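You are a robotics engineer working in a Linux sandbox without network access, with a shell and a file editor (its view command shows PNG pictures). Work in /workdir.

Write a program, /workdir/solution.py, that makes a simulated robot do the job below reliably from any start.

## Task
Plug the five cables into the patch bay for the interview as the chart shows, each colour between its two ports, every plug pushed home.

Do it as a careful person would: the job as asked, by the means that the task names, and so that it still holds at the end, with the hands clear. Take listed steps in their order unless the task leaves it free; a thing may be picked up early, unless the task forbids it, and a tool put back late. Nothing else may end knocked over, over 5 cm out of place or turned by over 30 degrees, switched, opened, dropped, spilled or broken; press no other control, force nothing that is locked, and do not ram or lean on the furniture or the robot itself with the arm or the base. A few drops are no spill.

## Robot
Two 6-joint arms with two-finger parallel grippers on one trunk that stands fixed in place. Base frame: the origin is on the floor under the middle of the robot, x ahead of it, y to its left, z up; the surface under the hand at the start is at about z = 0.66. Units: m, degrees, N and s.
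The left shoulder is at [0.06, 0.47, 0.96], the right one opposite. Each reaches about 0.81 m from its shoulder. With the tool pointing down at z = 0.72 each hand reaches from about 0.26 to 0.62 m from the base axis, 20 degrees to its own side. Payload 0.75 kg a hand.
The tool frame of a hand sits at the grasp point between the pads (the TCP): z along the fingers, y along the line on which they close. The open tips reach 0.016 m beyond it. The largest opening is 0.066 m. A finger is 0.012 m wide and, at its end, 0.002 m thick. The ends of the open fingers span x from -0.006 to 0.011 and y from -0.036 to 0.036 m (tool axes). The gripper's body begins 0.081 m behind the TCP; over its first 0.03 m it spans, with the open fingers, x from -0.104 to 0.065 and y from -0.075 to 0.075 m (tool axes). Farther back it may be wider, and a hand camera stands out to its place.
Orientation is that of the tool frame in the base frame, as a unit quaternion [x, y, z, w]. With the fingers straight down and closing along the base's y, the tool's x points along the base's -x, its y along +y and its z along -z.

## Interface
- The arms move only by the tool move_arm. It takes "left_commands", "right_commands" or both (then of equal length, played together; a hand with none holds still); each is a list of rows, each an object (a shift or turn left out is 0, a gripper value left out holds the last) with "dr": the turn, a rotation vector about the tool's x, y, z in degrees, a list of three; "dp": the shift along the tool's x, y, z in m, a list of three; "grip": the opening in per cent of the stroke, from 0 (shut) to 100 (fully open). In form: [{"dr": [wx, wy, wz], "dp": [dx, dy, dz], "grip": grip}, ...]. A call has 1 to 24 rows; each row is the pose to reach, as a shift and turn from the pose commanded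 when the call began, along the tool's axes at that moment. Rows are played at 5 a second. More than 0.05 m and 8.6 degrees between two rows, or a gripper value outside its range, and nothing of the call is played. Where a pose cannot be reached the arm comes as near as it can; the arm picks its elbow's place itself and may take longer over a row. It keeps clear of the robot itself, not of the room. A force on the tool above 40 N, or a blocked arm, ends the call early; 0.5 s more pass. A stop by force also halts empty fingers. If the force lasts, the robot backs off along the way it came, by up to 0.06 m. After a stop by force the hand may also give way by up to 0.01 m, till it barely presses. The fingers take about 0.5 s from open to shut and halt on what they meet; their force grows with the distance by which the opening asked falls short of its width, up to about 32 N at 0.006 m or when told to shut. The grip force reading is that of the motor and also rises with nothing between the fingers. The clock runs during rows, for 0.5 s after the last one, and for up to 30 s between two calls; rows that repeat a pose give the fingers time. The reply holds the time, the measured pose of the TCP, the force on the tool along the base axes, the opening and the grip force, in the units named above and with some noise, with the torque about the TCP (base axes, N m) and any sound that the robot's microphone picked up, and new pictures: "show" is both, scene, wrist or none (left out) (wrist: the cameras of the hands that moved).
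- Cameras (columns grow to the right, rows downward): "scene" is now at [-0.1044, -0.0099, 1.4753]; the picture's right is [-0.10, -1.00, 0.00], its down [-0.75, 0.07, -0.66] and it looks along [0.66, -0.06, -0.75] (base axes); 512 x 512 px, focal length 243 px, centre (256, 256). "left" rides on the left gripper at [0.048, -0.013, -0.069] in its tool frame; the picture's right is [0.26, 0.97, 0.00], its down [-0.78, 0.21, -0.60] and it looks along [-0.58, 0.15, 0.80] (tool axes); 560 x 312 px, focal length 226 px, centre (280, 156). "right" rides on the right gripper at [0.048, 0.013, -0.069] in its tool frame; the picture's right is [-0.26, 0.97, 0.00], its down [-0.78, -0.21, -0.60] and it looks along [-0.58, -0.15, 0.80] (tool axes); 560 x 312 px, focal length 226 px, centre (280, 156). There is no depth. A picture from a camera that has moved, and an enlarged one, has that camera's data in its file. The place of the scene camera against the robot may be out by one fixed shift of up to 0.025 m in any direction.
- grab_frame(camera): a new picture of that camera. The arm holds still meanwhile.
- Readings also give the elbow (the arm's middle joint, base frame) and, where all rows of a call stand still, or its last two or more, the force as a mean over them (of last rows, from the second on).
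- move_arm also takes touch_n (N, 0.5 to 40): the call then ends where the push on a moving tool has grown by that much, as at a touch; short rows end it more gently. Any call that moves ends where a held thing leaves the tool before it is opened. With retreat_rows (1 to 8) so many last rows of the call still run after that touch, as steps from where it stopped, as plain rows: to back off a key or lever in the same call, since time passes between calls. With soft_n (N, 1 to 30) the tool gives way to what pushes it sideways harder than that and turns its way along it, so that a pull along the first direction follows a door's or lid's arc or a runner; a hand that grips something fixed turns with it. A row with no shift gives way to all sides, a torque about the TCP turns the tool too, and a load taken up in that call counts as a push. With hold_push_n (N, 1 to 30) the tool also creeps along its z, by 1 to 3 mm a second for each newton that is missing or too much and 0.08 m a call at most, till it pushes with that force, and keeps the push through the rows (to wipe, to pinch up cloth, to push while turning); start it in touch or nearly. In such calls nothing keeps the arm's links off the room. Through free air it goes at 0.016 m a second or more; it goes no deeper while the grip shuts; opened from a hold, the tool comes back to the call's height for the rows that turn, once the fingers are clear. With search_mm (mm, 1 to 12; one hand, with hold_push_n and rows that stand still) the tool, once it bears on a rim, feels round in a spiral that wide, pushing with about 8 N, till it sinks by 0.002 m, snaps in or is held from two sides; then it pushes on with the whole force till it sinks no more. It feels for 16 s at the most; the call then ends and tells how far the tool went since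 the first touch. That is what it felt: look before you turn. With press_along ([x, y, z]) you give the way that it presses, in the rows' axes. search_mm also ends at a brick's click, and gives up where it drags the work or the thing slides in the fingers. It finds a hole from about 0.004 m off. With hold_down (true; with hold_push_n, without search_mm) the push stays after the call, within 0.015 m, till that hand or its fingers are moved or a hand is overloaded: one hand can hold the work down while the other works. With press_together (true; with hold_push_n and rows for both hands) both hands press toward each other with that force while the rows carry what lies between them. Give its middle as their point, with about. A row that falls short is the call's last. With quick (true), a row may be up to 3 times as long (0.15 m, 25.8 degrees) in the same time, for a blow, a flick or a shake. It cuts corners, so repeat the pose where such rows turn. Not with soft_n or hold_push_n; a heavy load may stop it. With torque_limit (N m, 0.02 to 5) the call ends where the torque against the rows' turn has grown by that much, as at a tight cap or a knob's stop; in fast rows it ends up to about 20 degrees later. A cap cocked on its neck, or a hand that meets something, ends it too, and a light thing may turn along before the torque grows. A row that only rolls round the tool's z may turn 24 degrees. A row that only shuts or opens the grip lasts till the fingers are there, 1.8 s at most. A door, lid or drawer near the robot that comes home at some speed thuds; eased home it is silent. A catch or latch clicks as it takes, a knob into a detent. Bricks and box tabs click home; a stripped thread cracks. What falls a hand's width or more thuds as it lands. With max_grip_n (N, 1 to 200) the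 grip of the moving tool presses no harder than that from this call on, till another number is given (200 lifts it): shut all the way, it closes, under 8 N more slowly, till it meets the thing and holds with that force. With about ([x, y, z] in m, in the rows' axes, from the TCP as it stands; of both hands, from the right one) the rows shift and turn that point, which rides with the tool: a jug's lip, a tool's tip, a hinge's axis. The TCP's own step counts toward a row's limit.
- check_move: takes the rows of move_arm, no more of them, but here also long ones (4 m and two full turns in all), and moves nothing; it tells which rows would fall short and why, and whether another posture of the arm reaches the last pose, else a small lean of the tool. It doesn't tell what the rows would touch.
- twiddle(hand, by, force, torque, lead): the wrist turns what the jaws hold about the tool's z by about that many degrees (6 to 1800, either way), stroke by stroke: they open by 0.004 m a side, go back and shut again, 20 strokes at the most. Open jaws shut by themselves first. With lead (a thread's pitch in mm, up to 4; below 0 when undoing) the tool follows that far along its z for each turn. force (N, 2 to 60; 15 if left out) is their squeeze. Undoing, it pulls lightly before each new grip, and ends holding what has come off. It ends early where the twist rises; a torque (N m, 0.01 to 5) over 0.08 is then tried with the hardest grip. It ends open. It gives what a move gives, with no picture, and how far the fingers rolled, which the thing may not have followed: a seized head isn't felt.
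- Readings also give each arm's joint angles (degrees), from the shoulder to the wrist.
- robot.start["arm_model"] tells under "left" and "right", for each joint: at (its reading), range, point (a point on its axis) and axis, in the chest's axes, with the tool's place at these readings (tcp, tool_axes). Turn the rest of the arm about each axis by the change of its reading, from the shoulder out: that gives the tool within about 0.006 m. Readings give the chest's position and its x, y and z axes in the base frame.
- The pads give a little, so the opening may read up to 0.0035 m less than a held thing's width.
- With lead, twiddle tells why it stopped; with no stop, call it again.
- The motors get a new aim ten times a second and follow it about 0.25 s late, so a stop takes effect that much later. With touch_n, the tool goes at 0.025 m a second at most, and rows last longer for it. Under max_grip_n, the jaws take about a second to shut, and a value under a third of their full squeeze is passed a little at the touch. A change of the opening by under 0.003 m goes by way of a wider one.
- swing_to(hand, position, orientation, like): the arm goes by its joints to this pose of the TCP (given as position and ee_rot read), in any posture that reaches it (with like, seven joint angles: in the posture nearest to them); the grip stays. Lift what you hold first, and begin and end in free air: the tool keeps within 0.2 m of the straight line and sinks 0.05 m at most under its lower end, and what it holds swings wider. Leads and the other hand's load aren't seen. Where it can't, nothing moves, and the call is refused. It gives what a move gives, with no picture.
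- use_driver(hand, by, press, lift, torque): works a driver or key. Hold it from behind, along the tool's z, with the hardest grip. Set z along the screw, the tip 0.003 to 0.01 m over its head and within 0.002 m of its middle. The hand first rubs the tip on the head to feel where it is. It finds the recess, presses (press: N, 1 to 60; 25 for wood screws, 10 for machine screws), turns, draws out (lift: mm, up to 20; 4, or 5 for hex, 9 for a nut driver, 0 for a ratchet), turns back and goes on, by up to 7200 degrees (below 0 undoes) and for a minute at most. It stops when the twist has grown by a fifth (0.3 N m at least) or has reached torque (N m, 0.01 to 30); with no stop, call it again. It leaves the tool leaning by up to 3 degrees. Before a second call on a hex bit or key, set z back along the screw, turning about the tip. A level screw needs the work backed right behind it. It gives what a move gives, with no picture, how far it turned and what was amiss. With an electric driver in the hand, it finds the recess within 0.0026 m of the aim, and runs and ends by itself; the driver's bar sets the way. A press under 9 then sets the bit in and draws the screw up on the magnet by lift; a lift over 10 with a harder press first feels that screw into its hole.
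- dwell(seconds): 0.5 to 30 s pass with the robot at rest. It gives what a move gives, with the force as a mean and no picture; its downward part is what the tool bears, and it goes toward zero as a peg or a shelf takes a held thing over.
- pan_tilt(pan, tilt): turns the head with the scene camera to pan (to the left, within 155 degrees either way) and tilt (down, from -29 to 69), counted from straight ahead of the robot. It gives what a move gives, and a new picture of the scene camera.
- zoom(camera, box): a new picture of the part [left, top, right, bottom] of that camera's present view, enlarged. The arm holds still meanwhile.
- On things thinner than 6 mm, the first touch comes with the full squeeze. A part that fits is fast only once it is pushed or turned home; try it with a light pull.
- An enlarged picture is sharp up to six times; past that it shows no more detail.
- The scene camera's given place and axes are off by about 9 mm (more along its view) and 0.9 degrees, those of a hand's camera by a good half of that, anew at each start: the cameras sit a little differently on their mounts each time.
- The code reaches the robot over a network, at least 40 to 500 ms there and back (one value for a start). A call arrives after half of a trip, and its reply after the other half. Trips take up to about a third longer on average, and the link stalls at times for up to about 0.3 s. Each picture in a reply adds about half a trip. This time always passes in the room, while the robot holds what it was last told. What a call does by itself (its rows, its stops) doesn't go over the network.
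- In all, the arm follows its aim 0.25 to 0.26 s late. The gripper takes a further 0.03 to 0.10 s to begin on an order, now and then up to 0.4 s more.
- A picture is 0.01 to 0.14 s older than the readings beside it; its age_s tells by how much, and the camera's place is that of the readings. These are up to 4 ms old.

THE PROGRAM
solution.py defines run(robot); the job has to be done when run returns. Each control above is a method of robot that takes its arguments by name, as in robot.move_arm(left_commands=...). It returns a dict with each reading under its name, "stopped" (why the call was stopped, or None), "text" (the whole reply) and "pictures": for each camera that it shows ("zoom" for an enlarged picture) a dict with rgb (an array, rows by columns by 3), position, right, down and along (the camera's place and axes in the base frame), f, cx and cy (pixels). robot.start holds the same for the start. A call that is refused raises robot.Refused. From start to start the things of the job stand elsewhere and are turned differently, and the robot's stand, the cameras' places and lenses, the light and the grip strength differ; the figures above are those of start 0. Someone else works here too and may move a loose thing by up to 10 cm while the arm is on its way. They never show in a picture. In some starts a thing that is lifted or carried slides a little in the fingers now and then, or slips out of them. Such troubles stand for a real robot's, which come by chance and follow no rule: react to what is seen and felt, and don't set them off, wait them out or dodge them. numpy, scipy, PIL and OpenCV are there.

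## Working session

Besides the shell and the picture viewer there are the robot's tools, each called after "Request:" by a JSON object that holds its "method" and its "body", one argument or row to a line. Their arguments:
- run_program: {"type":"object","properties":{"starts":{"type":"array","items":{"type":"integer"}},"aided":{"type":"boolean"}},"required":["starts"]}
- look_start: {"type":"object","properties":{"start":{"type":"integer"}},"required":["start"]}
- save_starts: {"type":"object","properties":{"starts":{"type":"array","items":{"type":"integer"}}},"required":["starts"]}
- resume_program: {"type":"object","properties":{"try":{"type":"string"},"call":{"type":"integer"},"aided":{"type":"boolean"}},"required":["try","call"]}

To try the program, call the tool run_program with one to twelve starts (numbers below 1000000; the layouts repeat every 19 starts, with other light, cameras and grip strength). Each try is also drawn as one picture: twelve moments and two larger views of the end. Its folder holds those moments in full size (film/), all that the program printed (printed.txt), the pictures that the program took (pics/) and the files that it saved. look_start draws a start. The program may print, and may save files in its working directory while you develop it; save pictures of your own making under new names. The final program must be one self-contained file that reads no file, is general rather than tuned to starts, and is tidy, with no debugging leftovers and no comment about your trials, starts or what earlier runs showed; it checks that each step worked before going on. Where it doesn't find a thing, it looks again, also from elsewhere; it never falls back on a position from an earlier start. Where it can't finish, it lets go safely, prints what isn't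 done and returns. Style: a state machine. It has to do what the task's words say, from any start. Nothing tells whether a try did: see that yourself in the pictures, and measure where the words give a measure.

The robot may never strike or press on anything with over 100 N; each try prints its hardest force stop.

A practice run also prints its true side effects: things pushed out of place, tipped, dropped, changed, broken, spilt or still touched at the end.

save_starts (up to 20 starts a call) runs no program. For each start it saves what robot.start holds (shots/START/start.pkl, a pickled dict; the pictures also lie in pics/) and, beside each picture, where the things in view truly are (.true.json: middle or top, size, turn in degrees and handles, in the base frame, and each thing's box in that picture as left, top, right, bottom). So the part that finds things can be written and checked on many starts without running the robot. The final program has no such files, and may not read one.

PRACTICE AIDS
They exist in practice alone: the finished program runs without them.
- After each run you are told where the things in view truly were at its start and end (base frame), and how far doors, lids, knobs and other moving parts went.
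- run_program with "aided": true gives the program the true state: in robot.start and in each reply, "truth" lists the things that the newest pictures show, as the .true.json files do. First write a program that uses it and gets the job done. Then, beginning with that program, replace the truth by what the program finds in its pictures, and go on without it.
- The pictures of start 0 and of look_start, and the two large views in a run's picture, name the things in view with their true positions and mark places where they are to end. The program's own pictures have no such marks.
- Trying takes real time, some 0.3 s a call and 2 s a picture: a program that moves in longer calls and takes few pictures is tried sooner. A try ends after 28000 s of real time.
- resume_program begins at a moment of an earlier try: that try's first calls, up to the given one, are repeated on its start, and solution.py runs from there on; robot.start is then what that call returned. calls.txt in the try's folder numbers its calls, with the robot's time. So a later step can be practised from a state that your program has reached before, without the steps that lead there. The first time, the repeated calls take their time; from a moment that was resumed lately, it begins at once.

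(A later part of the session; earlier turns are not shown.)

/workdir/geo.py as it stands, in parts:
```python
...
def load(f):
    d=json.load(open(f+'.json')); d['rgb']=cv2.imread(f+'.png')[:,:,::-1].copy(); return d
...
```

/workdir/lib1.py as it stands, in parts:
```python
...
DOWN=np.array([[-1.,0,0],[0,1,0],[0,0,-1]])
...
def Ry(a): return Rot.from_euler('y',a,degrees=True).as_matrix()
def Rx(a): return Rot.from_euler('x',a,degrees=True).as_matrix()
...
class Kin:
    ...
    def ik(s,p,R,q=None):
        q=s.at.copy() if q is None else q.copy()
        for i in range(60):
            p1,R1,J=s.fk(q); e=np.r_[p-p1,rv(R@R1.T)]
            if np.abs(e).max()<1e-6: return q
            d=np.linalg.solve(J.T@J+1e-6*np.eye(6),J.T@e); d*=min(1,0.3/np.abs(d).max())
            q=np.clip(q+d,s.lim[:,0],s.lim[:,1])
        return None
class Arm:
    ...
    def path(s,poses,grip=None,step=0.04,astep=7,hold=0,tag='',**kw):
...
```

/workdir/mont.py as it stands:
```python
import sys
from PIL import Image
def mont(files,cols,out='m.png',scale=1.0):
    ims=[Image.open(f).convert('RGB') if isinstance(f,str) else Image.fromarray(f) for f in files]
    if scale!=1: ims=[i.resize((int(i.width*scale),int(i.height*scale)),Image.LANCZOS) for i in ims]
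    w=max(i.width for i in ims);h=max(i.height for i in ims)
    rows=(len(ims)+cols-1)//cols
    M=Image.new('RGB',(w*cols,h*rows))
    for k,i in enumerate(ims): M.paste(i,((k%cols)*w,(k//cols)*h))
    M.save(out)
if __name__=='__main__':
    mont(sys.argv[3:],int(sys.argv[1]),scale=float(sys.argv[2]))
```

View /workdir/start0/pics/000_scene.png

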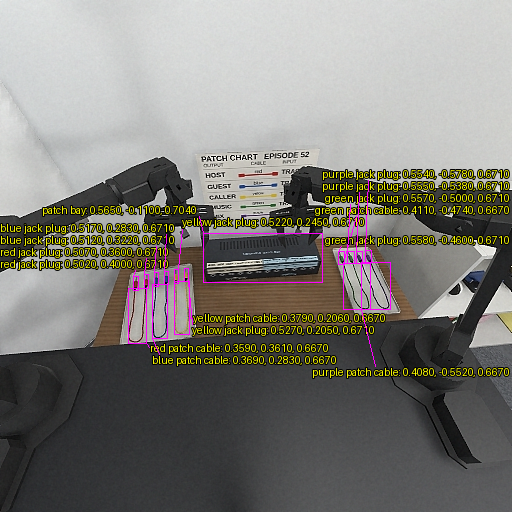

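```bash
cd /workdir; P=runs/008_start0/pics; python3 mont.py 3 1 $P/001_left.png $P/002_left.png $P/005_left.png $P/009_left.png $P/010_right.png $P/011_right.png $P/013_right.png $P/018_right.png $P/021_right.png $P/033_zoom.png $P/034_right.png $P/039_zoom.png; cat runs/008_start0/printed.txt | cut -c1-220 | head -50
```

```text
down l t 5.4 p [0.5473 0.2049 0.6805] off [-0.5 -2.7  5.5] [-0.5  0.5  0.2] f [-6.6  3.7  6.5] m [0.12, 0.02, 0.0] w 0.0302 q [28.3 65.1 55.5  0.8 59.8 35. ]
grip l t 7.0 p [0.5493 0.2051 0.6798] off [ 1.5 -2.5  4.8] [-0.7 -0.2  0.5] f [1.2 0.5 7.3] m [0.05, 0.21, -0.02] w 0.005 q [28.2 65.1 55.6  0.7 59.1 35.2]
(array([0.528, 0.203, 0.671]), 9.0, 0)
lift l t 8.4 p [0.5458 0.2051 0.7616] off [ -2.   -2.5 -13.4] [-0.2  0.9  0.2] f [ 5.  -2.1 -3. ] m [-0.03, -0.04, -0.04] w 0.005 q [28.4 55.4 58.2  0.7 67.1 35.2]
give l t 14.0 p [0.3605 0.0081 0.8076] off [0.5 0.7 2.4] [ 0.3 -0.5 -0.2] f [-1.6  1.8  1.6] m [0.07, -0.06, 0.01] w 0.005 q [ 44.9  38.9 102.   98.   35.8 -40.7]
[0.347 0.004 0.803] 3.0 0
take r t 17.0 p [ 0.3366 -0.0023  0.803 ] off [ 0.4 -3.4  1.3] [-0.2 -0.  -0. ] f [-2.  -3.1  1.7] m [0.1, -0.01, 0.05] w 0.033 q [ 54.1  35.8 112.2 145.9  26.8 -79.4]
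(array([0.348, 0.003, 0.804]), 4.0, -1)
taken r t 18.6 p [ 0.3369 -0.0023  0.8023] off [ 0.7 -3.4  0.6] [-0.3  0.6 -0.5] f [-2.4 -4.1  1. ] m [0.1, 0.09, -0.07] w 0.0104 q [ 54.1  35.9 112.  145.9  26.7 -78.7]
(array([0.348, 0.004, 0.804]), 4.0, -2)
(array([0.348, 0.004, 0.805]), 3.0, -1)
watch l t 24.0 p [0.3275 0.1403 0.8066] off [ 1.2 -1.  -3.8] [-0.1  0.7  0.3] f [ 1.5 -2.2 -2.9] m [-0.03, -0.03, 0.0] w 0.0658 q [ 51.2  21.8 114.4  -1.2  29.2   5.5]
(array([0.348, 0.004, 0.805]), 3.0, -1)
[ 0.402 -0.094  0.792] 183.0 1
al r t 35.4 p [ 0.4239 -0.0909  0.7106] off [-1.1  1.1  1.6] [ 0.   0.1 -0.1] f [-5.4 -4.3  1.4] m [0.12, -0.01, -0.01] w 0.0104 q [  44.7   69.9   40.8    3.9   86.1 -131.6]
    [ 0.408 -0.093  0.713] -25.0 -2 err [38.     16.2716 -7.7783]
al r t 37.7 p [ 0.4319 -0.094   0.7091] off [-31.1  -3.    9.1] [  0.    1.  -15.8] f [-6.4 -4.9  1.9] m [0.1, -0.02, -0.03] w 0.0104 q [  45.    70.3   40.     0.8   85.7 -139.9]
    [ 0.416 -0.099  0.712] -21.0 -3 err [30.     19.8282 -6.1674]
al r t 40.4 p [ 0.4416 -0.0894  0.7021] off [-51.4  -5.4  10.1] [  0.3   0.9 -15.8] f [-4.4 -4.2  2.2] m [0.1, -0.06, -0.02] w 0.0104 q [  47.1   70.4   40.9   -6.    81.4 -156.8]
    [ 0.427 -0.1    0.705] -16.0 -5 err [19.     17.7738  2.0543]
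al r t 43.5 p [ 0.4457 -0.0865  0.6946] off [-66.3 -10.5   3.6] [ -1.1   1.6 -17.8] f [-22.9 -16.8   7.1] m [0.75, -1.25, -0.25] w 0.0104 q [  49.3   69.1   45.4  -12.7   75.4 -165.3]
    [ 0.434 -0.101  0.697] -32.0 -7 err [12.     28.5477 11.2761]
STOP stopped in row 3 (right hand): the force on the tool passed its limit at 40 N (the readings are from after the stop); the commanded pose is now the measured one
al r t 46.2 p [ 0.4463 -0.0825  0.6937] off [-24.3   2.8   2. ] [-0.4  0.2 -2.5] f [-17.4 -11.6   7.6] m [0.57, -1.11, -0.27] w 0.0104 q [  49.7   70.4   42.9  -13.2   76.7 -165. ]
    [ 0.435 -0.097  0.696] -37.0 -7 err [11.     27.602  12.2761]
ALIGNED [0.4706, -0.0853, 0.6917] [0.927127025104255, 0.3490478228278155, -0.010001370281599295, 0.1360186358297505]
push r t 48.1 p [ 0.4461 -0.0825  0.6938] off [-29.5   2.8   2.1] [-0.4  0.2 -2.6] f [-23.  -17.5   5.9] m [0.63, -1.1, -0.31] w 0.0104 q [  49.7   70.4   42.9  -13.1   76.7 -164.9]
    (array([ 0.435, -0.097,  0.696]), -36.0, -7)
soft r t 52.2 p [ 0.455  -0.0817  0.6882] off [-20.6   3.6  -3.5] [ 2.3 -6.2  1.1] f [-13.2   0.2   0.6] m [0.11, -0.48, 0.01] w 0.0104 q [  50.4   66.5   52.5  -18.1   65.1 -162.9]
    (array([ 0.444, -0.096,  0.689]), -48.0, -13) None ['t: 52.2', 'stops so far: 1, the hardest at 40 N']
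```

View /workdir/m.png

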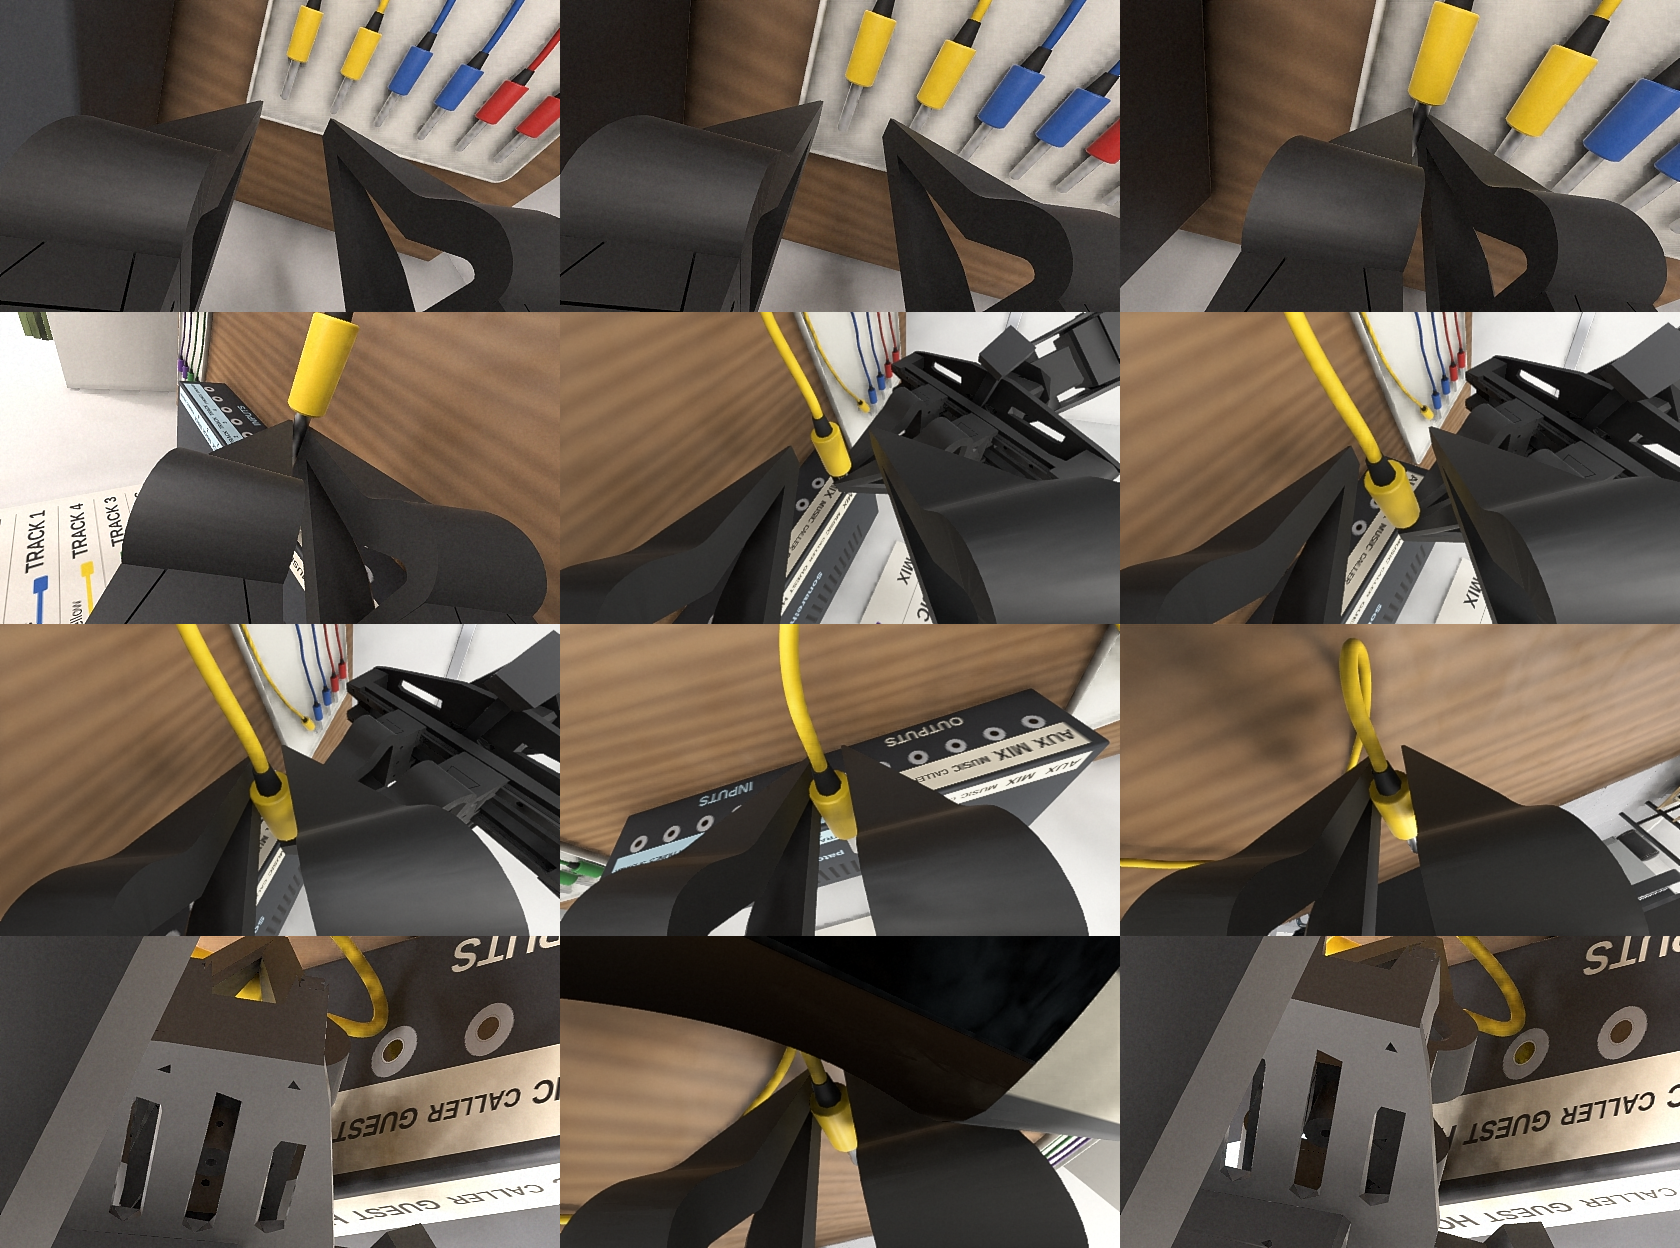

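```bash
cd /workdir; cat > k2.py <<'E'
from lib1 import *
st=pickle.load(open('shots/0/start.pkl','rb')); k=Kin(st,'right')
print(np.degrees(k.lim).round(0).tolist()); print(k.pt.round(3)); print(k.tcp)
def iks(p,R):
    out=[]
    for q3,q4,q5 in ((0,60,40),(90,40,-40),(-90,40,130),(0,-40,40),(-90,-40,130),(90,-40,-40)):
        q=k.ik(np.array(p),R,np.radians([45,40,80,q3,q4,q5]))
        if q is not None and not any(np.abs(q-o).max()<0.01 for o in out): out.append(q)
    return out
for x in (0.47,0.42):
  for th in (15,35,45):
    for roll in (-20,0,20):
        o=[]
        for y in (-0.27,-0.17,-0.09,-0.02,0.05,0.12):
            qs=[q for q in iks([x,y,0.705],Rx(roll)@Ry(-th)@DOWN) if q[4]>0]
            o.append('      --       ' if not qs else '%3.0f %4.0f %2.0f %4.0f'%tuple(np.degrees(qs[0][2:])))
        print(x,th,'%3d'%roll,' | '.join(o))
print('pick')
for th in (15,35,45):
  for x in (0.45,0.6):
    o=[]
    for y in (-0.58,-0.47,-0.35,-0.25,-0.16):
        qs=[q for q in iks([x,y,0.68],Ry(-th)@DOWN) if q[4]>0]
        o.append('      --       ' if not qs else '%3.0f %4.0f %2.0f %4.0f'%tuple(np.degrees(qs[0][2:])))
    print(x,th,' | '.join(o))
E
python3 k2.py
```

```text
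[[-175.0, 175.0], [-104.0, 70.0], [2.0, 178.0], [-175.0, 175.0], [-105.0, 126.0], [-175.0, 175.0]]
[[ 0.06  -0.47   0.912]
 [ 0.06  -0.47   0.96 ]
 [ 0.157 -0.382  1.236]
 [ 0.302 -0.251  1.197]
 [ 0.375 -0.185  1.177]
 [ 0.373 -0.186  1.072]]
[ 0.3722 -0.1867  0.9775]
0.47 15 -20  95  -37 44   62 |  74  -30 57   61 |  47  -25 72   58 |       --        |       --        |       --       
0.47 15   0 105  -20 22   47 |  89  -18 33   54 |  71  -16 44   57 |  46  -14 58   58 |       --        |       --       
0.47 15  20 111   62 14  -35 | 100   34 14    5 |  86   14 20   32 |  69    4 28   46 |       --        |       --       
0.47 35 -20 108  -78 37  104 |  88  -60 46   90 |  67  -49 56   80 |       --        |       --        |       --       
0.47 35   0 116 -112 20  142 | 101  -76 25  114 |  83  -57 33   98 |  63  -45 43   87 |       --        |       --       
0.47 35  20       --        |       --        |  95 -103 14  153 |  79  -66 18  119 |  57  -44 29   98 |       --       
0.47 45 -20 112  -99 42  125 |  93  -77 46  108 |  73  -64 54   94 |       --        |       --        |       --       
0.47 45   0 120 -129 33  162 | 104 -100 32  140 |  87  -79 36  121 |  67  -63 43  105 |       --        |       --       
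0.47 45  20       --        |       --        |  97 -117 27  170 |  81  -92 27  146 |  58  -67 32  121 |       --       
0.42 15 -20 105  -40 41   71 |  85  -31 54   68 |  62  -26 67   65 |       --        |       --        |       --       
0.42 15   0 115  -29 17   60 | 100  -22 28   63 |  82  -19 39   65 |  61  -16 51   65 |       --        |       --       
0.42 15  20 122   93 12  -65 | 110   51  8   -9 |  96   12 13   37 |  81    1 22   53 |  59   -3 33   61 |       --       
0.42 35 -20 116  -81 38  114 |  97  -61 46   98 |  76  -51 56   88 |  50  -44 68   78 |       --        |       --       
0.42 35   0 125 -119 24  155 | 109  -83 27  128 |  92  -62 33  109 |  73  -49 42   97 |       --        |       --       
0.42 35  20       --        |       --        | 104 -113 18  168 |  88  -80 20  137 |  67  -54 28  113 |       --       
0.42 45 -20 120  -99 44  133 | 101  -77 48  115 |  81  -65 55  101 |  57  -56 64   89 |       --        |       --       
0.42 45   0 128 -130 38  169 | 112 -102 36  148 |  95  -81 38  130 |  76  -66 44  114 |       --        |       --       
0.42 45  20       --        |       --        |       --        |  89  -96 31  156 |  68  -74 34  133 |       --       
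pick
0.45 15 117   29 10  -46 | 121    0  5   -0 | 116  -29 10   47 | 105  -25 19   56 |  90  -21 30   60
0.6 15  77    6 32  -17 |  81    0 29   -0 |  77   -7 33   19 |  64   -9 41   31 |       --       
0.45 35 128  151 26 -172 |       --        | 127 -149 26  171 | 116 -114 23  149 | 101  -81 26  123
0.6 35  94   96  8 -108 |       --        |  93  -91  9  104 |  82  -61 17   83 |  66  -46 28   73
0.45 45       --        |       --        |       --        | 118 -127 36  165 | 103 -102 34  145
0.6 45  99  147 20 -159 |       --        |  98 -143 20  157 |  88 -108 21  130 |  72  -78 26  105
```

```bash
cd /workdir; ls runs/006_start11/pics | grep png | tr '\n' ' '; cut -c1-250 runs/006_start11/printed.txt | head -50
```

```text
000_left.png 000_right.png 000_scene.png 002_scene.png 009_left.png 013_left.png 037_zoom.png 038_left.png 043_zoom.png 063_zoom.png 064_left.png 071_zoom.png 092_zoom.png 093_left.png 100_zoom.png 120_zoom.png 121_left.png 128_zoom.png [([0.485, 0.353, 0.671], -88.0, 90), ([0.486, 0.313, 0.671], -88.0, 90)]
above t 4.6 p [0.4714 0.3116 0.8024] off [-4.6061 -1.051   2.4   ] aoff [-0.14  0.34  0.26] f [-3.2  1.5  1.5] w 0.033 0.1 q [21.  30.9  0.  97.1  0.3 52.2 29.1] None
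low t 6.0 p [0.4774 0.3119 0.7102] off [-3.2122 -1.802   2.6   ] aoff [-0.37  0.32  0.06] f [-2.4  1.3  1.6] w 0.033 0.1 q [20.7 43.5  0.  95.6  0.3 40.9 28.1] None
low t 6.7 p [0.4784 0.3125 0.7095] off [-0.8183 -1.953   2.1   ] aoff [-0.35  0.09 -0.26] f [-4.2  1.7  1.2] w 0.033 0.1 q [20.7 43.6  0.  95.5 -0.1 40.8 28.4] None
touch t 8.8 p [0.4781 0.3124 0.6815] off [-1.1183 -2.053  24.1   ] aoff [-0.15  0.56 -0.37] f [-1.5  0.8  6.3] w 0.0326 0.2 q [20.7 47.8  0.  94.  -0.2 38.5 28.4] stopped in row 8 (left hand): the force on the tool changed by as much as was asked; th
grip t 10.2 p [0.4788 0.3114 0.6814] off [ 0.7 -1.  -0.1] aoff [-0.25  0.21  0.08] f [-1.5  0.5 -0.3] w 0.0128 28.1 q [20.8 47.8  0.  94.  -0.1 38.2 28.9] None
[([0.485, 0.353, 0.672], -88.0, 90), ([0.487, 0.311, 0.672], -89.0, 91)]
lift t 11.2 p [0.4775 0.312  0.7249] off [-0.6 -0.4 -6.6] aoff [-0.16  0.68  0.21] f [ 3.8 -1.3 -3.1] w 0.0128 28.3 q [20.8 41.6  0.  95.5 -0.1 43.3 28.9] None
[([0.485, 0.353, 0.672], -88.0, 90), ([0.486, 0.312, 0.715], -89.0, 91)]
in t 17.2 p [0.3731 0.0794 0.7113] off [1.2 3.1 2.4] aoff [ 0.03 -0.34 -0.27] f [-2.7  4.   1.9] w 0.0128 28.1 q [51.2 50.9  0.  78.9  0.3 50.3 56.9] None
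(array([0.383, 0.081, 0.7  ]), 0.0, 3)
in t 19.6 p [0.3744 0.079  0.7105] off [2.5 2.7 1.6] aoff [ 0.03 -0.34 -0.15] f [-3.3  3.1  2.2] w 0.0128 27.7 q [51.1 51.2  0.  78.5  0.4 50.4 56.9] None
(array([0.384, 0.08 , 0.7  ]), 0.0, 3)
in t 21.9 p [0.3734 0.0793 0.7107] off [1.5 3.  1.8] aoff [ 0.03 -0.34 -0.15] f [-2.8  3.3  1.3] w 0.0128 28.4 q [51.2 51.   0.  78.8  0.4 50.3 57. ] None
(array([0.383, 0.08 , 0.7  ]), 0.0, 3)
in t 24.4 p [0.374  0.0807 0.7118] off [2.1 3.4 2.9] aoff [ 0.03 -0.34 -0.15] f [-2.6  3.4  1.7] w 0.0128 28.4 q [51.  50.7  0.  79.1  0.4 50.2 56.8] None
(array([0.383, 0.082, 0.701]), 0.0, 3)
in t 26.9 p [0.3742 0.0821 0.7111] off [2.3 3.8 2.2] aoff [ 0.03 -0.34 -0.15] f [-2.5  3.7  2. ] w 0.0128 28.4 q [50.9 50.6  0.  79.4  0.4 49.9 56.7] None
(array([0.384, 0.083, 0.7  ]), 0.0, 3)
in t 29.4 p [0.374  0.0818 0.7124] off [2.1 2.5 2.5] aoff [ 0.03 -0.34 -0.15] f [-2.9  3.5  0.6] w 0.0128 27.9 q [50.9 50.5  0.  79.4  0.4 50.1 56.7] None
(array([0.384, 0.083, 0.702]), 0.0, 3)
al t 31.9 p [0.3745 0.083  0.7132] off [2.6 2.7 2.3] aoff [ 0.04 -0.45 -0.15] f [-2.9  3.   1.6] w 0.0127 27.6 q [50.8 50.3  0.  79.7  0.4 50.  56.6] None
    [0.384 0.084 0.702] 0.0 3 err [12.     -4.      1.8326]
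al t 34.2 p [0.3852 0.0797 0.7147] off [1.3    3.4    1.9674] aoff [ 0.03 -0.34 -0.15] f [-3.1  3.6  0.4] w 0.0127 28.0 q [50.1 51.6  0.  76.5  0.4 52.  55.9] None
    [0.395 0.081 0.704] 0.0 3 err [ 1.     -1.     -0.1674]
al t 36.6 p [0.3869 0.0779 0.714 ] off [2.     2.6    1.4348] aoff [ 0.02 -0.22 -0.15] f [-2.7  3.2  0.9] w 0.0127 28.2 q [50.1 52.1  0.  75.6  0.4 52.4 55.9] None
    [0.396 0.079 0.703] 0.0 3 err [-0.      1.      0.8326]
al t 38.9 p [0.3863 0.0793 0.7162] off [1.4    3.     2.8022] aoff [ 0.02 -0.22 -0.15] f [-2.5  3.3  0.3] w 0.0127 28.1 q [50.  51.6  0.  76.2  0.4 52.3 55.8] None
    [0.396 0.081 0.705] 0.0 3 err [-0.     -1.     -1.1674]
SEARCH t 46.1 p [0.4119 0.0783 0.716 ] off [0. 0. 0.] aoff [ 1.14  2.36 -1.19] f [-1.4  2.   3.9] w 0.0128 27.4 q [47.5 56.4  0.  65.9  1.7 60.4 51.7] stopped in row 4 (left hand): it sank and bears again, or is held from two sides; the commanded pos
t: 46.1
left_position: [0.4119, 0.0783, 0.716]
left_ee_rot: [-0.044, 0.999, 0.01, -0.025]
left_ft_force: [-1.4, 2.0, 3.9]
left_mean force: [-10.4, 5.67, 2.77]
left_torque: [-0.45, -0.34, 0.04]
left_grip_width: 0.0128
left_gripper_force: 27.4
left_joint angles: [47.5, 56.4, 0.0, 65.9, 1.7, 60.4, 51.7]
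left_elbow: [0.2511, 0.2611, 1.076]
right_position: [0.3492, -0.3006, 0.8973]
right_ee_rot: [-0.001, 1.0, 0.002, -0.003]
right_ft_force: [0.3, 0.2, -0.4]
right_mean force: [0.64, 0.33, -0.09]
right_
[ 0.0256 -0.001  -0.0002] (array([0.421, 0.08 , 0.705]), 0.0, 0)
push t 46.9 p [0.4118 0.0786 0.7163] off [-5.1  0.3  0.3] aoff [ 1.47  2.61 -1.54] f [-8.   8.   2.4] w 0.0127 28.4 q [47.5 56.6  0.  65.5  1.7 61.  51.3] None
(array([0.421, 0.08 , 0.705]), -1.0, 0) []
push t 47.7 p [0.4121 0.0787 0.7164] off [-9.8  0.4  0.4] aoff [ 2.01  3.21 -2.34] f [-18.5  18.4   8.4] w 0.0126 28.0 q [47.5 57.2  0.  64.3  1.7 62.5 50.6] None
(array([0.421, 0.081, 0.705]), -2.0, -1) []
```

```bash
cd /workdir; P=runs/006_start11/pics; python3 mont.py 3 1 $P/037_zoom.png $P/038_left.png $P/043_zoom.png $P/063_zoom.png $P/064_left.png $P/071_zoom.png; cut -c1-200 runs/006_start11/printed.txt | sed -n 51,72p
```

```text
push t 48.4 p [0.412  0.0788 0.7167] off [-14.9   0.5   0.7] aoff [ 2.44  3.69 -2.57] f [-25.2  24.5  12.5] w 0.0126 27.5 q [47.5 57.6  0.  63.4  1.7 63.7 50.3] None
(array([0.421, 0.081, 0.706]), -2.0, -1) []
pull t 49.6 p [0.4115 0.0781 0.7163] off [-4.4 -0.2  0.3] aoff [ 1.79  2.97 -1.42] f [-5.9  5.5 11. ] w 0.0127 27.7 q [47.5 57.   0.  64.7  1.7 62.  51.5] None
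(array([0.421, 0.08 , 0.705]), -1.0, 0)
pull t 50.8 p [0.4115 0.0782 0.7153] off [ 6.6 -0.1 -0.7] aoff [ 0.72  1.76 -0.84] f [ 7.3 -6.   0.4] w 0.0128 28.2 q [47.6 56.   0.  67.1  1.6 59.  52.1] None
(array([0.421, 0.08 , 0.704]), 0.0, 1)
pull t 52.0 p [0.4109 0.0796 0.7165] off [17.   1.3  0.5] aoff [-0.03  0.69 -0.84] f [ 15.6 -13.3  -6.8] w 0.0128 28.2 q [47.6 54.7  0.  69.5  1.4 56.5 52.2] None
(array([0.42 , 0.081, 0.705]), -2.0, 0)
pull t 53.1 p [0.4062 0.0815 0.7179] off [23.3  3.2  1.9] aoff [-0.45  0.09 -0.61] f [ 20.3 -15.8  -8.8] w 0.0129 28.2 q [48.  53.3  0.  72.2  1.1 54.6 52.8] None
(array([0.416, 0.083, 0.706]), -2.0, -1)
pull t 54.3 p [0.3995 0.0834 0.7182] off [27.6  5.1  2.2] aoff [-0.44 -0.14 -0.38] f [ 20.9 -14.4  -8.5] w 0.0129 28.2 q [48.4 52.1  0.  74.5  1.  53.3 53.6] None
(array([0.41 , 0.085, 0.706]), -2.0, -2)
pull t 55.4 p [0.3601 0.0796 0.7111] off [-0.8  1.3 -4.9] aoff [ 1.6   2.38 -1.42] f [ 2.7 -4.1 -3.1] w 0.0128 28.4 q [51.9 51.3  0.  78.2  1.8 53.6 55.6] None
(array([0.37 , 0.081, 0.699]), -3.0, -3)
pull t 56.6 p [0.3503 0.0838 0.7104] off [ 0.4  5.5 -5.6] aoff [ 1.93  2.63 -1.19] f [ 3.4 -3.8 -2.4] w 0.0128 28.0 q [52.5 50.2  0.  80.7  1.8 52.5 56.4] None
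(array([0.361, 0.085, 0.698]), -3.0, -3)
pull t 57.8 p [0.3394 0.0835 0.7104] off [ 0.5  5.2 -5.6] aoff [ 1.94  2.52 -1.19] f [ 3.6 -4.2 -2.4] w 0.0128 27.8 q [53.5 49.2  0.  82.9  1.8 51.3 57.3] None
(array([0.35 , 0.085, 0.698]), -3.0, -3)
al t 60.1 p [0.3744 0.0764 0.723 ] off [-0.1  1.6  5.4] aoff [ 1.07  2.   -0.98] f [-2.7  4.   1.4] w 0.0128 28.2 q [51.3 49.3  0.  79.4  0.3 50.3 57.3] None
    [0.385 0.077 0.711] -1.0 1 err [11.      5.6109 -8.3891]
al t 62.4 p [0.3818 0.0806 0.713 ] off [-3.7     0.1891  3.7891] aoff [ 1.01  2.47 -1.35] f [-4.9  4.1  2.3] w 0.0128 28.1 q [50.2 50.9  0.  78.4  0.7 49.9 56.2] None
    [0.392 0.081 0.701] -1.0 0 err [4.     1.6109 1.    ]
```

View /workdir/m.png

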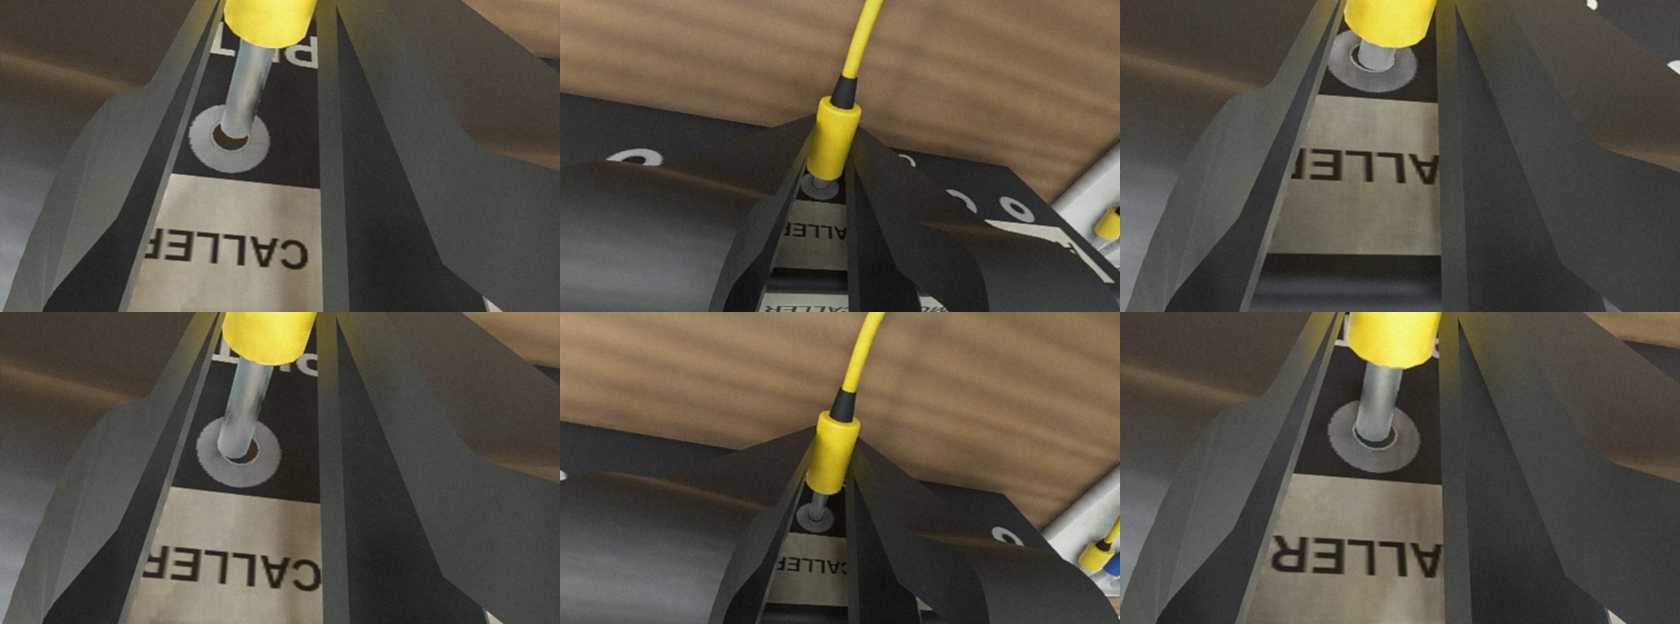

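```bash
cd /workdir; python3 - <<'E'
import pickle,json
L=pickle.load(open('runs/008_start0/log.pkl','rb'))
r=[l for l in L if l.get('tag')=='raised'][0]['r']
for t in r['truth']:
    if 'yellow' in t['name'] or 'bay' in t['name'] or 'tray' in t['name']: print(t)
print(r.keys())
print({k:(v if k!='rgb' else v.shape) for k,v in r['pictures']['right'].items()})
E
ls runs/008_start0/film
```

```text
{'name': 'yellow patch cable', 'centre': [0.359, 0.046, 0.701], 'corners': [[0.473, 0.208, 0.673], [0.323, -0.076, 0.762], [0.369, -0.094, 0.792], [0.473, 0.208, 0.673]], 'top_z': 0.792}
{'name': 'yellow jack plug', 'centre': [0.495, 0.233, 0.672], 'size': [0.014, 0.014, 0.07], 'yaw': -39.0, 'tilt': 88, 'foot_top_z': [0.661, 0.683]}
{'name': 'yellow jack plug', 'centre': [0.402, -0.094, 0.792], 'size': [0.014, 0.014, 0.07], 'yaw': 93.0, 'tilt': 91, 'foot_top_z': [0.783, 0.8]}
{'name': 'patch bay', 'centre': [0.565, -0.11, 0.704], 'size': [0.46, 0.16, 0.088], 'yaw': -90.0, 'tilt': 0, 'foot_top_z': [0.66, 0.748]}
dict_keys(['stopped', 'text', 't', 'left_position', 'left_ee_rot', 'left_ft_force', 'left_torque', 'left_grip_width', 'left_gripper_force', 'left_joint angles', 'left_elbow', 'right_position', 'right_ee_rot', 'right_ft_force', 'right_torque', 'right_grip_width', 'right_gripper_force', 'right_joint angles', 'right_elbow', "right joints allow a turn about the tool's z of", 'chest position', 'chest axes', 'head pan, tilt', 'truth', 'pictures'])
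{'position': array([ 0.3195, -0.0885,  0.8471]), 'right': array([0.2478, 0.9397, 0.2356]), 'down': array([ 0.5945, -0.3396,  0.7288]), 'along': array([ 0.7649, -0.0405, -0.6429]), 'f': 226.2, 'cx': 280.0, 'cy': 156.0, 'age_s': 0.044, 'rgb': (312, 560, 3)}
00_0s.png
01_5s.png
02_11s.png
03_11s.png
04_17s.png
05_24s.png
06_32s.png
07_38s.png
08_43s.png
09_43s.png
10_52s.png
11_53s.png
```

View /workdir/runs/008_start3/film.png

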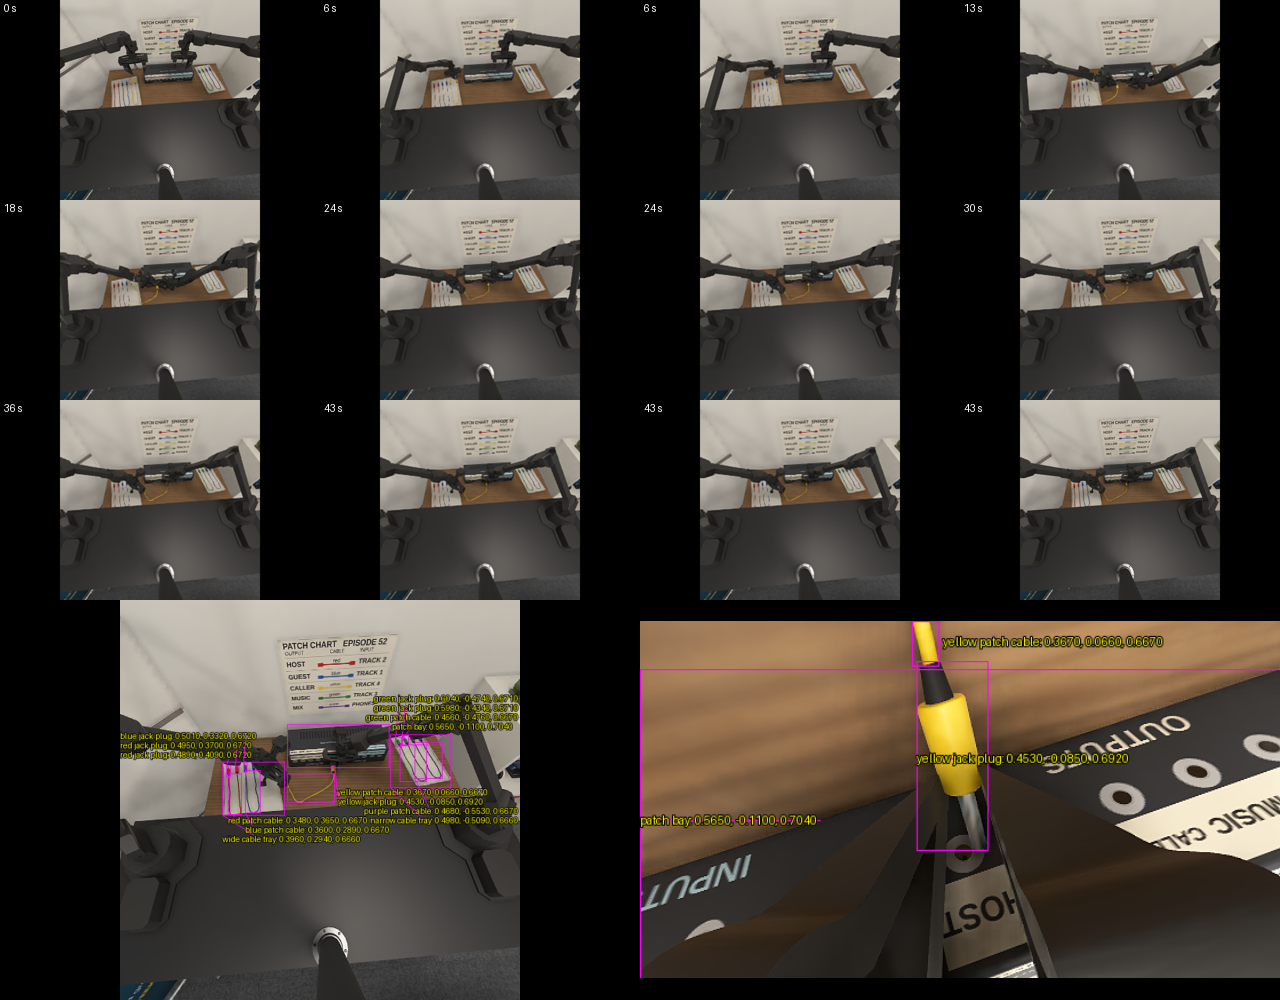

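```bash
cd /workdir; ls runs/006_start11; python3 - <<'E'
from lib1 import *
import os
st=pickle.load(open('shots/11/start.pkl','rb')); k=Kin(st,'left')
f='runs/006_start11/log.pkl'
print(os.path.exists(f))
if os.path.exists(f):
    L=pickle.load(open(f,'rb')); print(len(L),L[5].keys(),[l.get('tag') for l in L][:60])
E
cat fitk2.py | head -40; grep -n "push\|pull" runs/006_start11/solution.py | head
```

```text
calls.txt
film
film.png
pics
printed.txt
solution.py
False
from lib1 import *
import re
st=pickle.load(open('shots/11/start.pkl','rb')); k=Kin(st,'left')
def arr(s): return np.array([float(x) for x in s.split()])
def fit(data,name):
  for mode in ('pinv','three','full'):
    A=[];b=[]
    for J,dq,f in data:
        if mode=='pinv': M=np.linalg.pinv(J[:3].T)
        elif mode=='three': M=np.c_[np.linalg.inv(J[:3,:3].T),np.zeros((3,3))]
        else: M=np.linalg.inv(J.T)[:3]
        A.append(np.c_[-M*dq,np.eye(3)]);b.append(f)
    A=np.vstack(A);b=np.hstack(b); x=np.linalg.lstsq(A,b,rcond=1e-6)[0]
    print(name,mode,x.round(1),'res',np.std(A@x-b).round(2))
data=[];n=0
for l in open('runs/006_start11/printed.txt'):
    m=re.match(r'(SEARCH|push|pull) t (\S+) p \[(.*?)\] off \[(.*?)\] aoff \[(.*?)\] f \[(.*?)\].* q \[(.*?)\]',l)
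    if not m: continue
    tag=m[1];p=arr(m[3]);off=arr(m[4])/1000;f=arr(m[6]);q=np.radians(arr(m[7]))[k.use]
    p1,R1,J=k.fk(q)
    if tag=='SEARCH': cR=R1; n+=1; continue
    if n>3: break
    data.append((J,k.ik(p1-off,cR,q)-q,f))
fit(data,'contact')
for s in (0,3,6,13):
    L=pickle.load(open(f'runs/007_start{s}/log.pkl','rb')); st=L[0]['start']; side='right'
    k=Kin(st,side); data=[]
    for e in L[1:]:
        if e.get('side')!=side: continue
        r=e['r']; q=np.radians(r[side+'_joint angles'])[k.use]
        q=k.ik(np.array(r[side+'_position']),Rot.from_quat(r[side+'_ee_rot']).as_matrix(),q)
        data.append((k.fk(q)[2],k.ik(e['cp'],e['cR'],q)-q,np.array(r.get(side+'_mean force',r[side+'_ft_force']))))
    fit(data,s)
70:        r=robot.move_arm(left_commands=[{}]*4,hold_push_n=15,search_mm=5,press_along=[-1,0,0],show='wrist'); L.take(r); L.cp=L.p.copy()
73:            r=L.rel([0.005,0,0],step=0.005); L.say('push'); print(held(r,'yellow',L.p), [l for l in r['text'].split('\n') if 'sound' in l or 'hear' in l])
77:            r=L.rel([-0.011,0,0],step=0.005); L.say('pull'); print(held(r,'yellow',L.p))
```

```bash
mkdir -p /workdir/src; cd /workdir/src; cat > a_arm.py <<'E'
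import numpy as np
import cv2
from scipy import ndimage, optimize
from scipy.spatial.transform import Rotation

X, Y, Z = np.eye(3)
DOWN = np.diag([-1.0, 1.0, -1.0])


def turn(axis, degrees):
    return Rotation.from_rotvec(np.radians(degrees) * np.asarray(axis, float)).as_matrix()


def rotvec(matrix):
    return Rotation.from_matrix(matrix).as_rotvec()


def rotmat(vector):
    return Rotation.from_rotvec(vector).as_matrix()


def unit(vector):
    return vector / np.linalg.norm(vector, axis=-1, keepdims=True)


def norm(vector):
    return float(np.linalg.norm(vector))


def attitude(yaw=0.0, roll=0.0, lean=0.0):
    """Tool axes for a plug that points along yaw, the fingers leaning toward its tip."""
    return turn(Z, yaw) @ turn(X, roll) @ turn(Y, -lean) @ DOWN


class Trouble(Exception):
    """A step did not work out."""


class Kinematics:
    """Forward and inverse kinematics of one arm's six moving joints."""

    JOINTS = [0, 1, 3, 4, 5, 6]

    def __init__(self, start, side):
        model, chest = start["arm_model"][side], np.array(start["chest position"])
        self.home = np.radians(model["at"])[self.JOINTS]
        self.limits = np.radians(model["range"])[self.JOINTS]
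        self.points = np.array(model["point"])[self.JOINTS] + chest
        self.axes = unit(np.array(model["axis"])[self.JOINTS])
        self.tcp = np.array(model["tcp"]) + chest
        self.tool = Rotation.from_matrix(np.array(model["tool_axes"]).T).as_matrix()

    def forward(self, q):
        """Position, axes and Jacobian of the tool."""
        R, t, axes, points = np.eye(3), np.zeros(3), [], []
        for axis, point, step in zip(self.axes, self.points, rotmat(self.axes * (q - self.home)[:, None])):
            axes.append(R @ axis)
            points.append(R @ point + t)
            R, t = R @ step, R @ (point - step @ point) + t
        p, axes = R @ self.tcp + t, np.array(axes)
        return p, R @ self.tool, np.vstack([np.cross(axes, p - np.array(points)).T, axes.T])

    def inverse(self, p, R, q):
        """The joint angles next to q that reach the pose, or None."""
        for _ in range(40):
            here, axes, J = self.forward(q)
            error = np.r_[p - here, rotvec(R @ axes.T)]
            if np.abs(error).max() < 2e-5:
                return q
            step = np.linalg.solve(J.T @ J + 1e-6 * np.eye(6), J.T @ error)
            q = q + step * min(1.0, 0.5 / np.abs(step).max())
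        return None

    def postures(self, p, R):
        """The postures that reach the pose with some room left at every joint."""
        for wrist in (1.0, -1.0, 0.4):
            q = self.inverse(p, R, np.r_[self.home[:3], 0.0, wrist, 0.0])
            if q is not None and 0.35 < q[2] < np.pi:
                break
        else:
            return []
        found = []
        for twin in (q, q * [1, 1, 1, 1, -1, 1] + [0, 0, 0, np.pi, 0, np.pi]):
            twin = (twin + np.pi) % (2 * np.pi) - np.pi
            if np.all((twin > self.limits[:, 0] + 0.03) & (twin < self.limits[:, 1] - 0.03)):
                found.append(twin)
        return found


class Arm:
    """One arm: its readings, the pose that it was last told, and its moves."""

    def __init__(self, robot, side):
        self.robot, self.side = robot, side
        self.sign = 1 if side == "left" else -1
        self.kin = Kinematics(robot.start, side)
        self.read(robot.start)
        self.aim, self.aim_axes = self.p.copy(), self.R.copy()

    def read(self, reply):
        self.reply = reply
        self.p = np.array(reply[self.side + "_position"])
        self.R = Rotation.from_quat(reply[self.side + "_ee_rot"]).as_matrix()
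        self.q = np.radians(reply[self.side + "_joint angles"])[Kinematics.JOINTS]
        self.force = np.array(reply.get(self.side + "_mean force", reply[self.side + "_ft_force"]))
        self.torque = np.array(reply[self.side + "_torque"])
        self.width = reply[self.side + "_grip_width"]

    def play(self, poses, grip=None, **options):
        """Sends the poses as rows; tells whether all of them were played."""
        for first in range(0, len(poses), 24):
            part = poses[first:first + 24]
            rows = [{"dp": (self.aim_axes.T @ (p - self.aim)).tolist(),
                     "dr": np.degrees(rotvec(self.aim_axes.T @ R)).tolist()} for p, R in part]
            if grip is not None:
                rows[0]["grip"] = float(np.clip(100 * grip / 0.066, 0, 100))
            self.read(self.robot.move_arm(**{self.side + "_commands": rows}, **options))
            self.aim, self.aim_axes = part[-1]
            if self.reply["stopped"]:
                self.aim, self.aim_axes = self.p.copy(), self.R.copy()
                return False
        return True

    def between(self, start, end, step):
        (p0, R0), (p1, R1) = start, end
        twist = rotvec(R1 @ R0.T)
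        count = int(max(1, np.ceil(norm(p1 - p0) / step - 1e-6), np.ceil(np.degrees(norm(twist)) / 6)))
        return [(p0 + (p1 - p0) * k / count, rotmat(twist * k / count) @ R0) for k in range(1, count + 1)]

    def line(self, p, R=None, step=0.03, **options):
        R = self.aim_axes if R is None else R
        return self.play(self.between((self.aim, self.aim_axes), (np.asarray(p, float), R), step), **options)

    def shift(self, offset, **options):
        return self.line(self.aim + offset, **options)

    def set_grip(self, width):
        return self.play([(self.aim, self.aim_axes)], grip=width)

    def posture(self, p, R):
        """The handiest posture for the pose, or None."""
        cost = lambda q: np.abs(q - self.q)[3:].sum() + 1.5 * abs(q[3])
        return min(self.kin.postures(np.asarray(p, float), R), key=cost, default=None)

    def route(self, q):
        """Poses on the straight way in joint space to the posture q."""
        start = self.kin.inverse(self.aim, self.aim_axes, self.q)
        if start is None or np.abs(start - self.q).max() > 0.3:
            start = self.q
        count = int(max(1, np.ceil(np.abs(q - start).max() / 0.14)))
        while True:
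            poses = [self.kin.forward(start + (q - start) * k / count)[:2] for k in range(1, count + 1)]
            pairs = zip([(self.aim, self.aim_axes)] + poses, poses)
            if all(norm(b[0] - a[0]) < 0.045 and norm(rotvec(b[1] @ a[1].T)) < 0.14 for a, b in pairs):
                return poses
            count += 1

    def travel(self, p, R, **options):
        q = self.posture(p, R)
        if q is None:
            raise Trouble("a pose is out of reach")
        return self.play(self.route(q), **options)
E
cat > x_dev.py <<'E'
import pickle
np.set_printoptions(precision=4,suppress=True,linewidth=200)
LOG=[]
def save(): pickle.dump(LOG,open('log.pkl','wb'))
def note(a,tag,quiet=False,**k):
    LOG.append(dict(tag=tag,side=a.side,aim=a.aim,aim_axes=a.aim_axes,r=a.reply,**k))
    if not quiet: print(tag,a.side[0],'t',a.reply['t'],'p',a.p,'off',((a.p-a.aim)*1000).round(1),np.degrees(rotvec(a.R@a.aim_axes.T)).round(1),'f',a.force.round(1),'m',a.torque,'w',a.width,'q',np.degrees(a.q).round(0),(a.reply['stopped'] or '')[:90],[l for l in a.reply['text'].split('\n') if 'sound' in l or 'hear' in l or 'click' in l])
def plugs(r,col): return [(np.array(t['centre']),t['yaw'],t['tilt']) for t in r.get('truth',[]) if t['name']==col+' jack plug']
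def thing(r,n): return [t for t in r['truth'] if t['name']==n][0]
def held(r,col,near):
    c,yaw,tilt=min(plugs(r,col),key=lambda p:np.linalg.norm(p[0]-near))
    return c,(yaw+180)%180-90,tilt-90
def snap(a,tag,box=None):
    r=a.robot.zoom(camera=a.side,box=box) if box else a.robot.grab_frame(camera=a.side)
    LOG.append(dict(tag=tag,side=a.side,pic=r,state=a.reply)); return r
E
cat > e1.py <<'E'
def align(a,col,hole,gap=0.004,offset=np.zeros(3)):
    for i in range(6):
        a.shift([0.025,0,0],step=0.005); c,yw,tl=held(a.reply,col,a.p)
        tip=c+0.035*np.array([1,np.radians(yw),np.radians(tl)]); e=hole+offset-[gap,0,0]-tip
        note(a,'al',True); print('   al',c,yw,tl,'err',(e*1000).round(1))
        if i==5 or (np.abs(e[1:]).max()<0.0007 and abs(e[0])<0.002 and abs(yw)<2 and abs(tl)<2): break
        a.line(a.aim+e-[0.025,0,0]+0.045*np.array([0,np.radians(yw),np.radians(tl)]),turn(Z,-yw)@turn(Y,tl)@a.aim_axes)
def fetch(a,robot,col,lean=30):
    c,yaw,_=max(plugs(robot.start,col),key=lambda p:p[0][1]); ax=turn(Z,yaw+90)@X
    R=attitude(yaw+90,0,lean); g=c-0.012*ax-R[:,2]*0.006
    a.travel(g+[-0.03,0,0.12],R,grip=0.03); note(a,'hover'); snap(a,'hover')
    a.line(g-R[:,2]*0.04+[0,0,0.01],R); note(a,'near'); snap(a,'near')
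    a.line(g-[0,0,0.004],step=0.008); note(a,'down'); snap(a,'down')
    a.set_grip(0); note(a,'grip'); print(held(a.reply,col,a.p))
    a.shift([0,0,0.07]); note(a,'lift'); snap(a,'lift'); print(held(a.reply,col,a.p))
    return R
def run(robot):
    try: go(robot)
    finally: save(); print('\n'*30+' '*3000)
def go(robot):
    LOG.append(dict(start=robot.start))
    a=Arm(robot,'right'); bay=np.array(thing(robot.start,'patch bay')['centre']); col='green'
    hole=np.array([bay[0]-0.08,bay[1]-0.09,0.704])
    fetch(a,robot,col)
    R=attitude(0,0,30)
    a.line([hole[0]-0.09,a.aim[1],0.78]); a.travel(hole+[-0.085,0,0.06],R); note(a,'raised'); snap(a,'raised')
    a.line(hole+[-0.085,0,0.004]); note(a,'low')
    align(a,col,hole); snap(a,'pre'); snap(a,'prez',[186,110,374,214])
    def tell(tag):
        note(a,tag); print('      ',held(a.reply,col,a.p),thing(a.reply,'patch bay')['centre'])
    axis=a.aim_axes.T@X
    for i in range(6):
        a.shift([0.005,0,0],step=0.0025); tell('in')
        if a.force[0]<-10: break
    for n in (8,14,20):
        r=robot.move_arm(right_commands=[{}]*12,hold_push_n=n,soft_n=2,press_along=axis.tolist()); a.read(r); a.aim,a.aim_axes=a.p.copy(),a.R.copy(); tell('soft%d'%n); print(r['text'][-300:].replace('\n',' | '))
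    snap(a,'post'); snap(a,'postz',[186,110,374,214])
    p0,R0=a.aim.copy(),a.aim_axes.copy()
    for d in ([0.006,0.006,-0.004],[0.012,-0.012,0],[0.024,-0.024,0],[0.01,0.01,0.03],[0,0,0],[-0.012,0.012,0],[-0.01,-0.01,-0.02],[0,0,0]):
        a.play(a.between((a.aim,a.aim_axes),(p0+d,R0),0.005)+[(p0+d,R0)]*3); tell('id')
    for ax in (X,Y,Z):
        for s in (3,-3):
            a.play([(p0,turn(ax,s)@R0)]*4); tell('idr')
    a.play([(p0,R0)]*3)
    a.set_grip(0.026); tell('open'); a.shift(-a.R[:,2]*0.05); tell('off'); snap(a,'end'); snap(a,'endz',[186,50,374,154])
E
cat a_arm.py x_dev.py e1.py > ../solution.py
```

```text
(no output)
```

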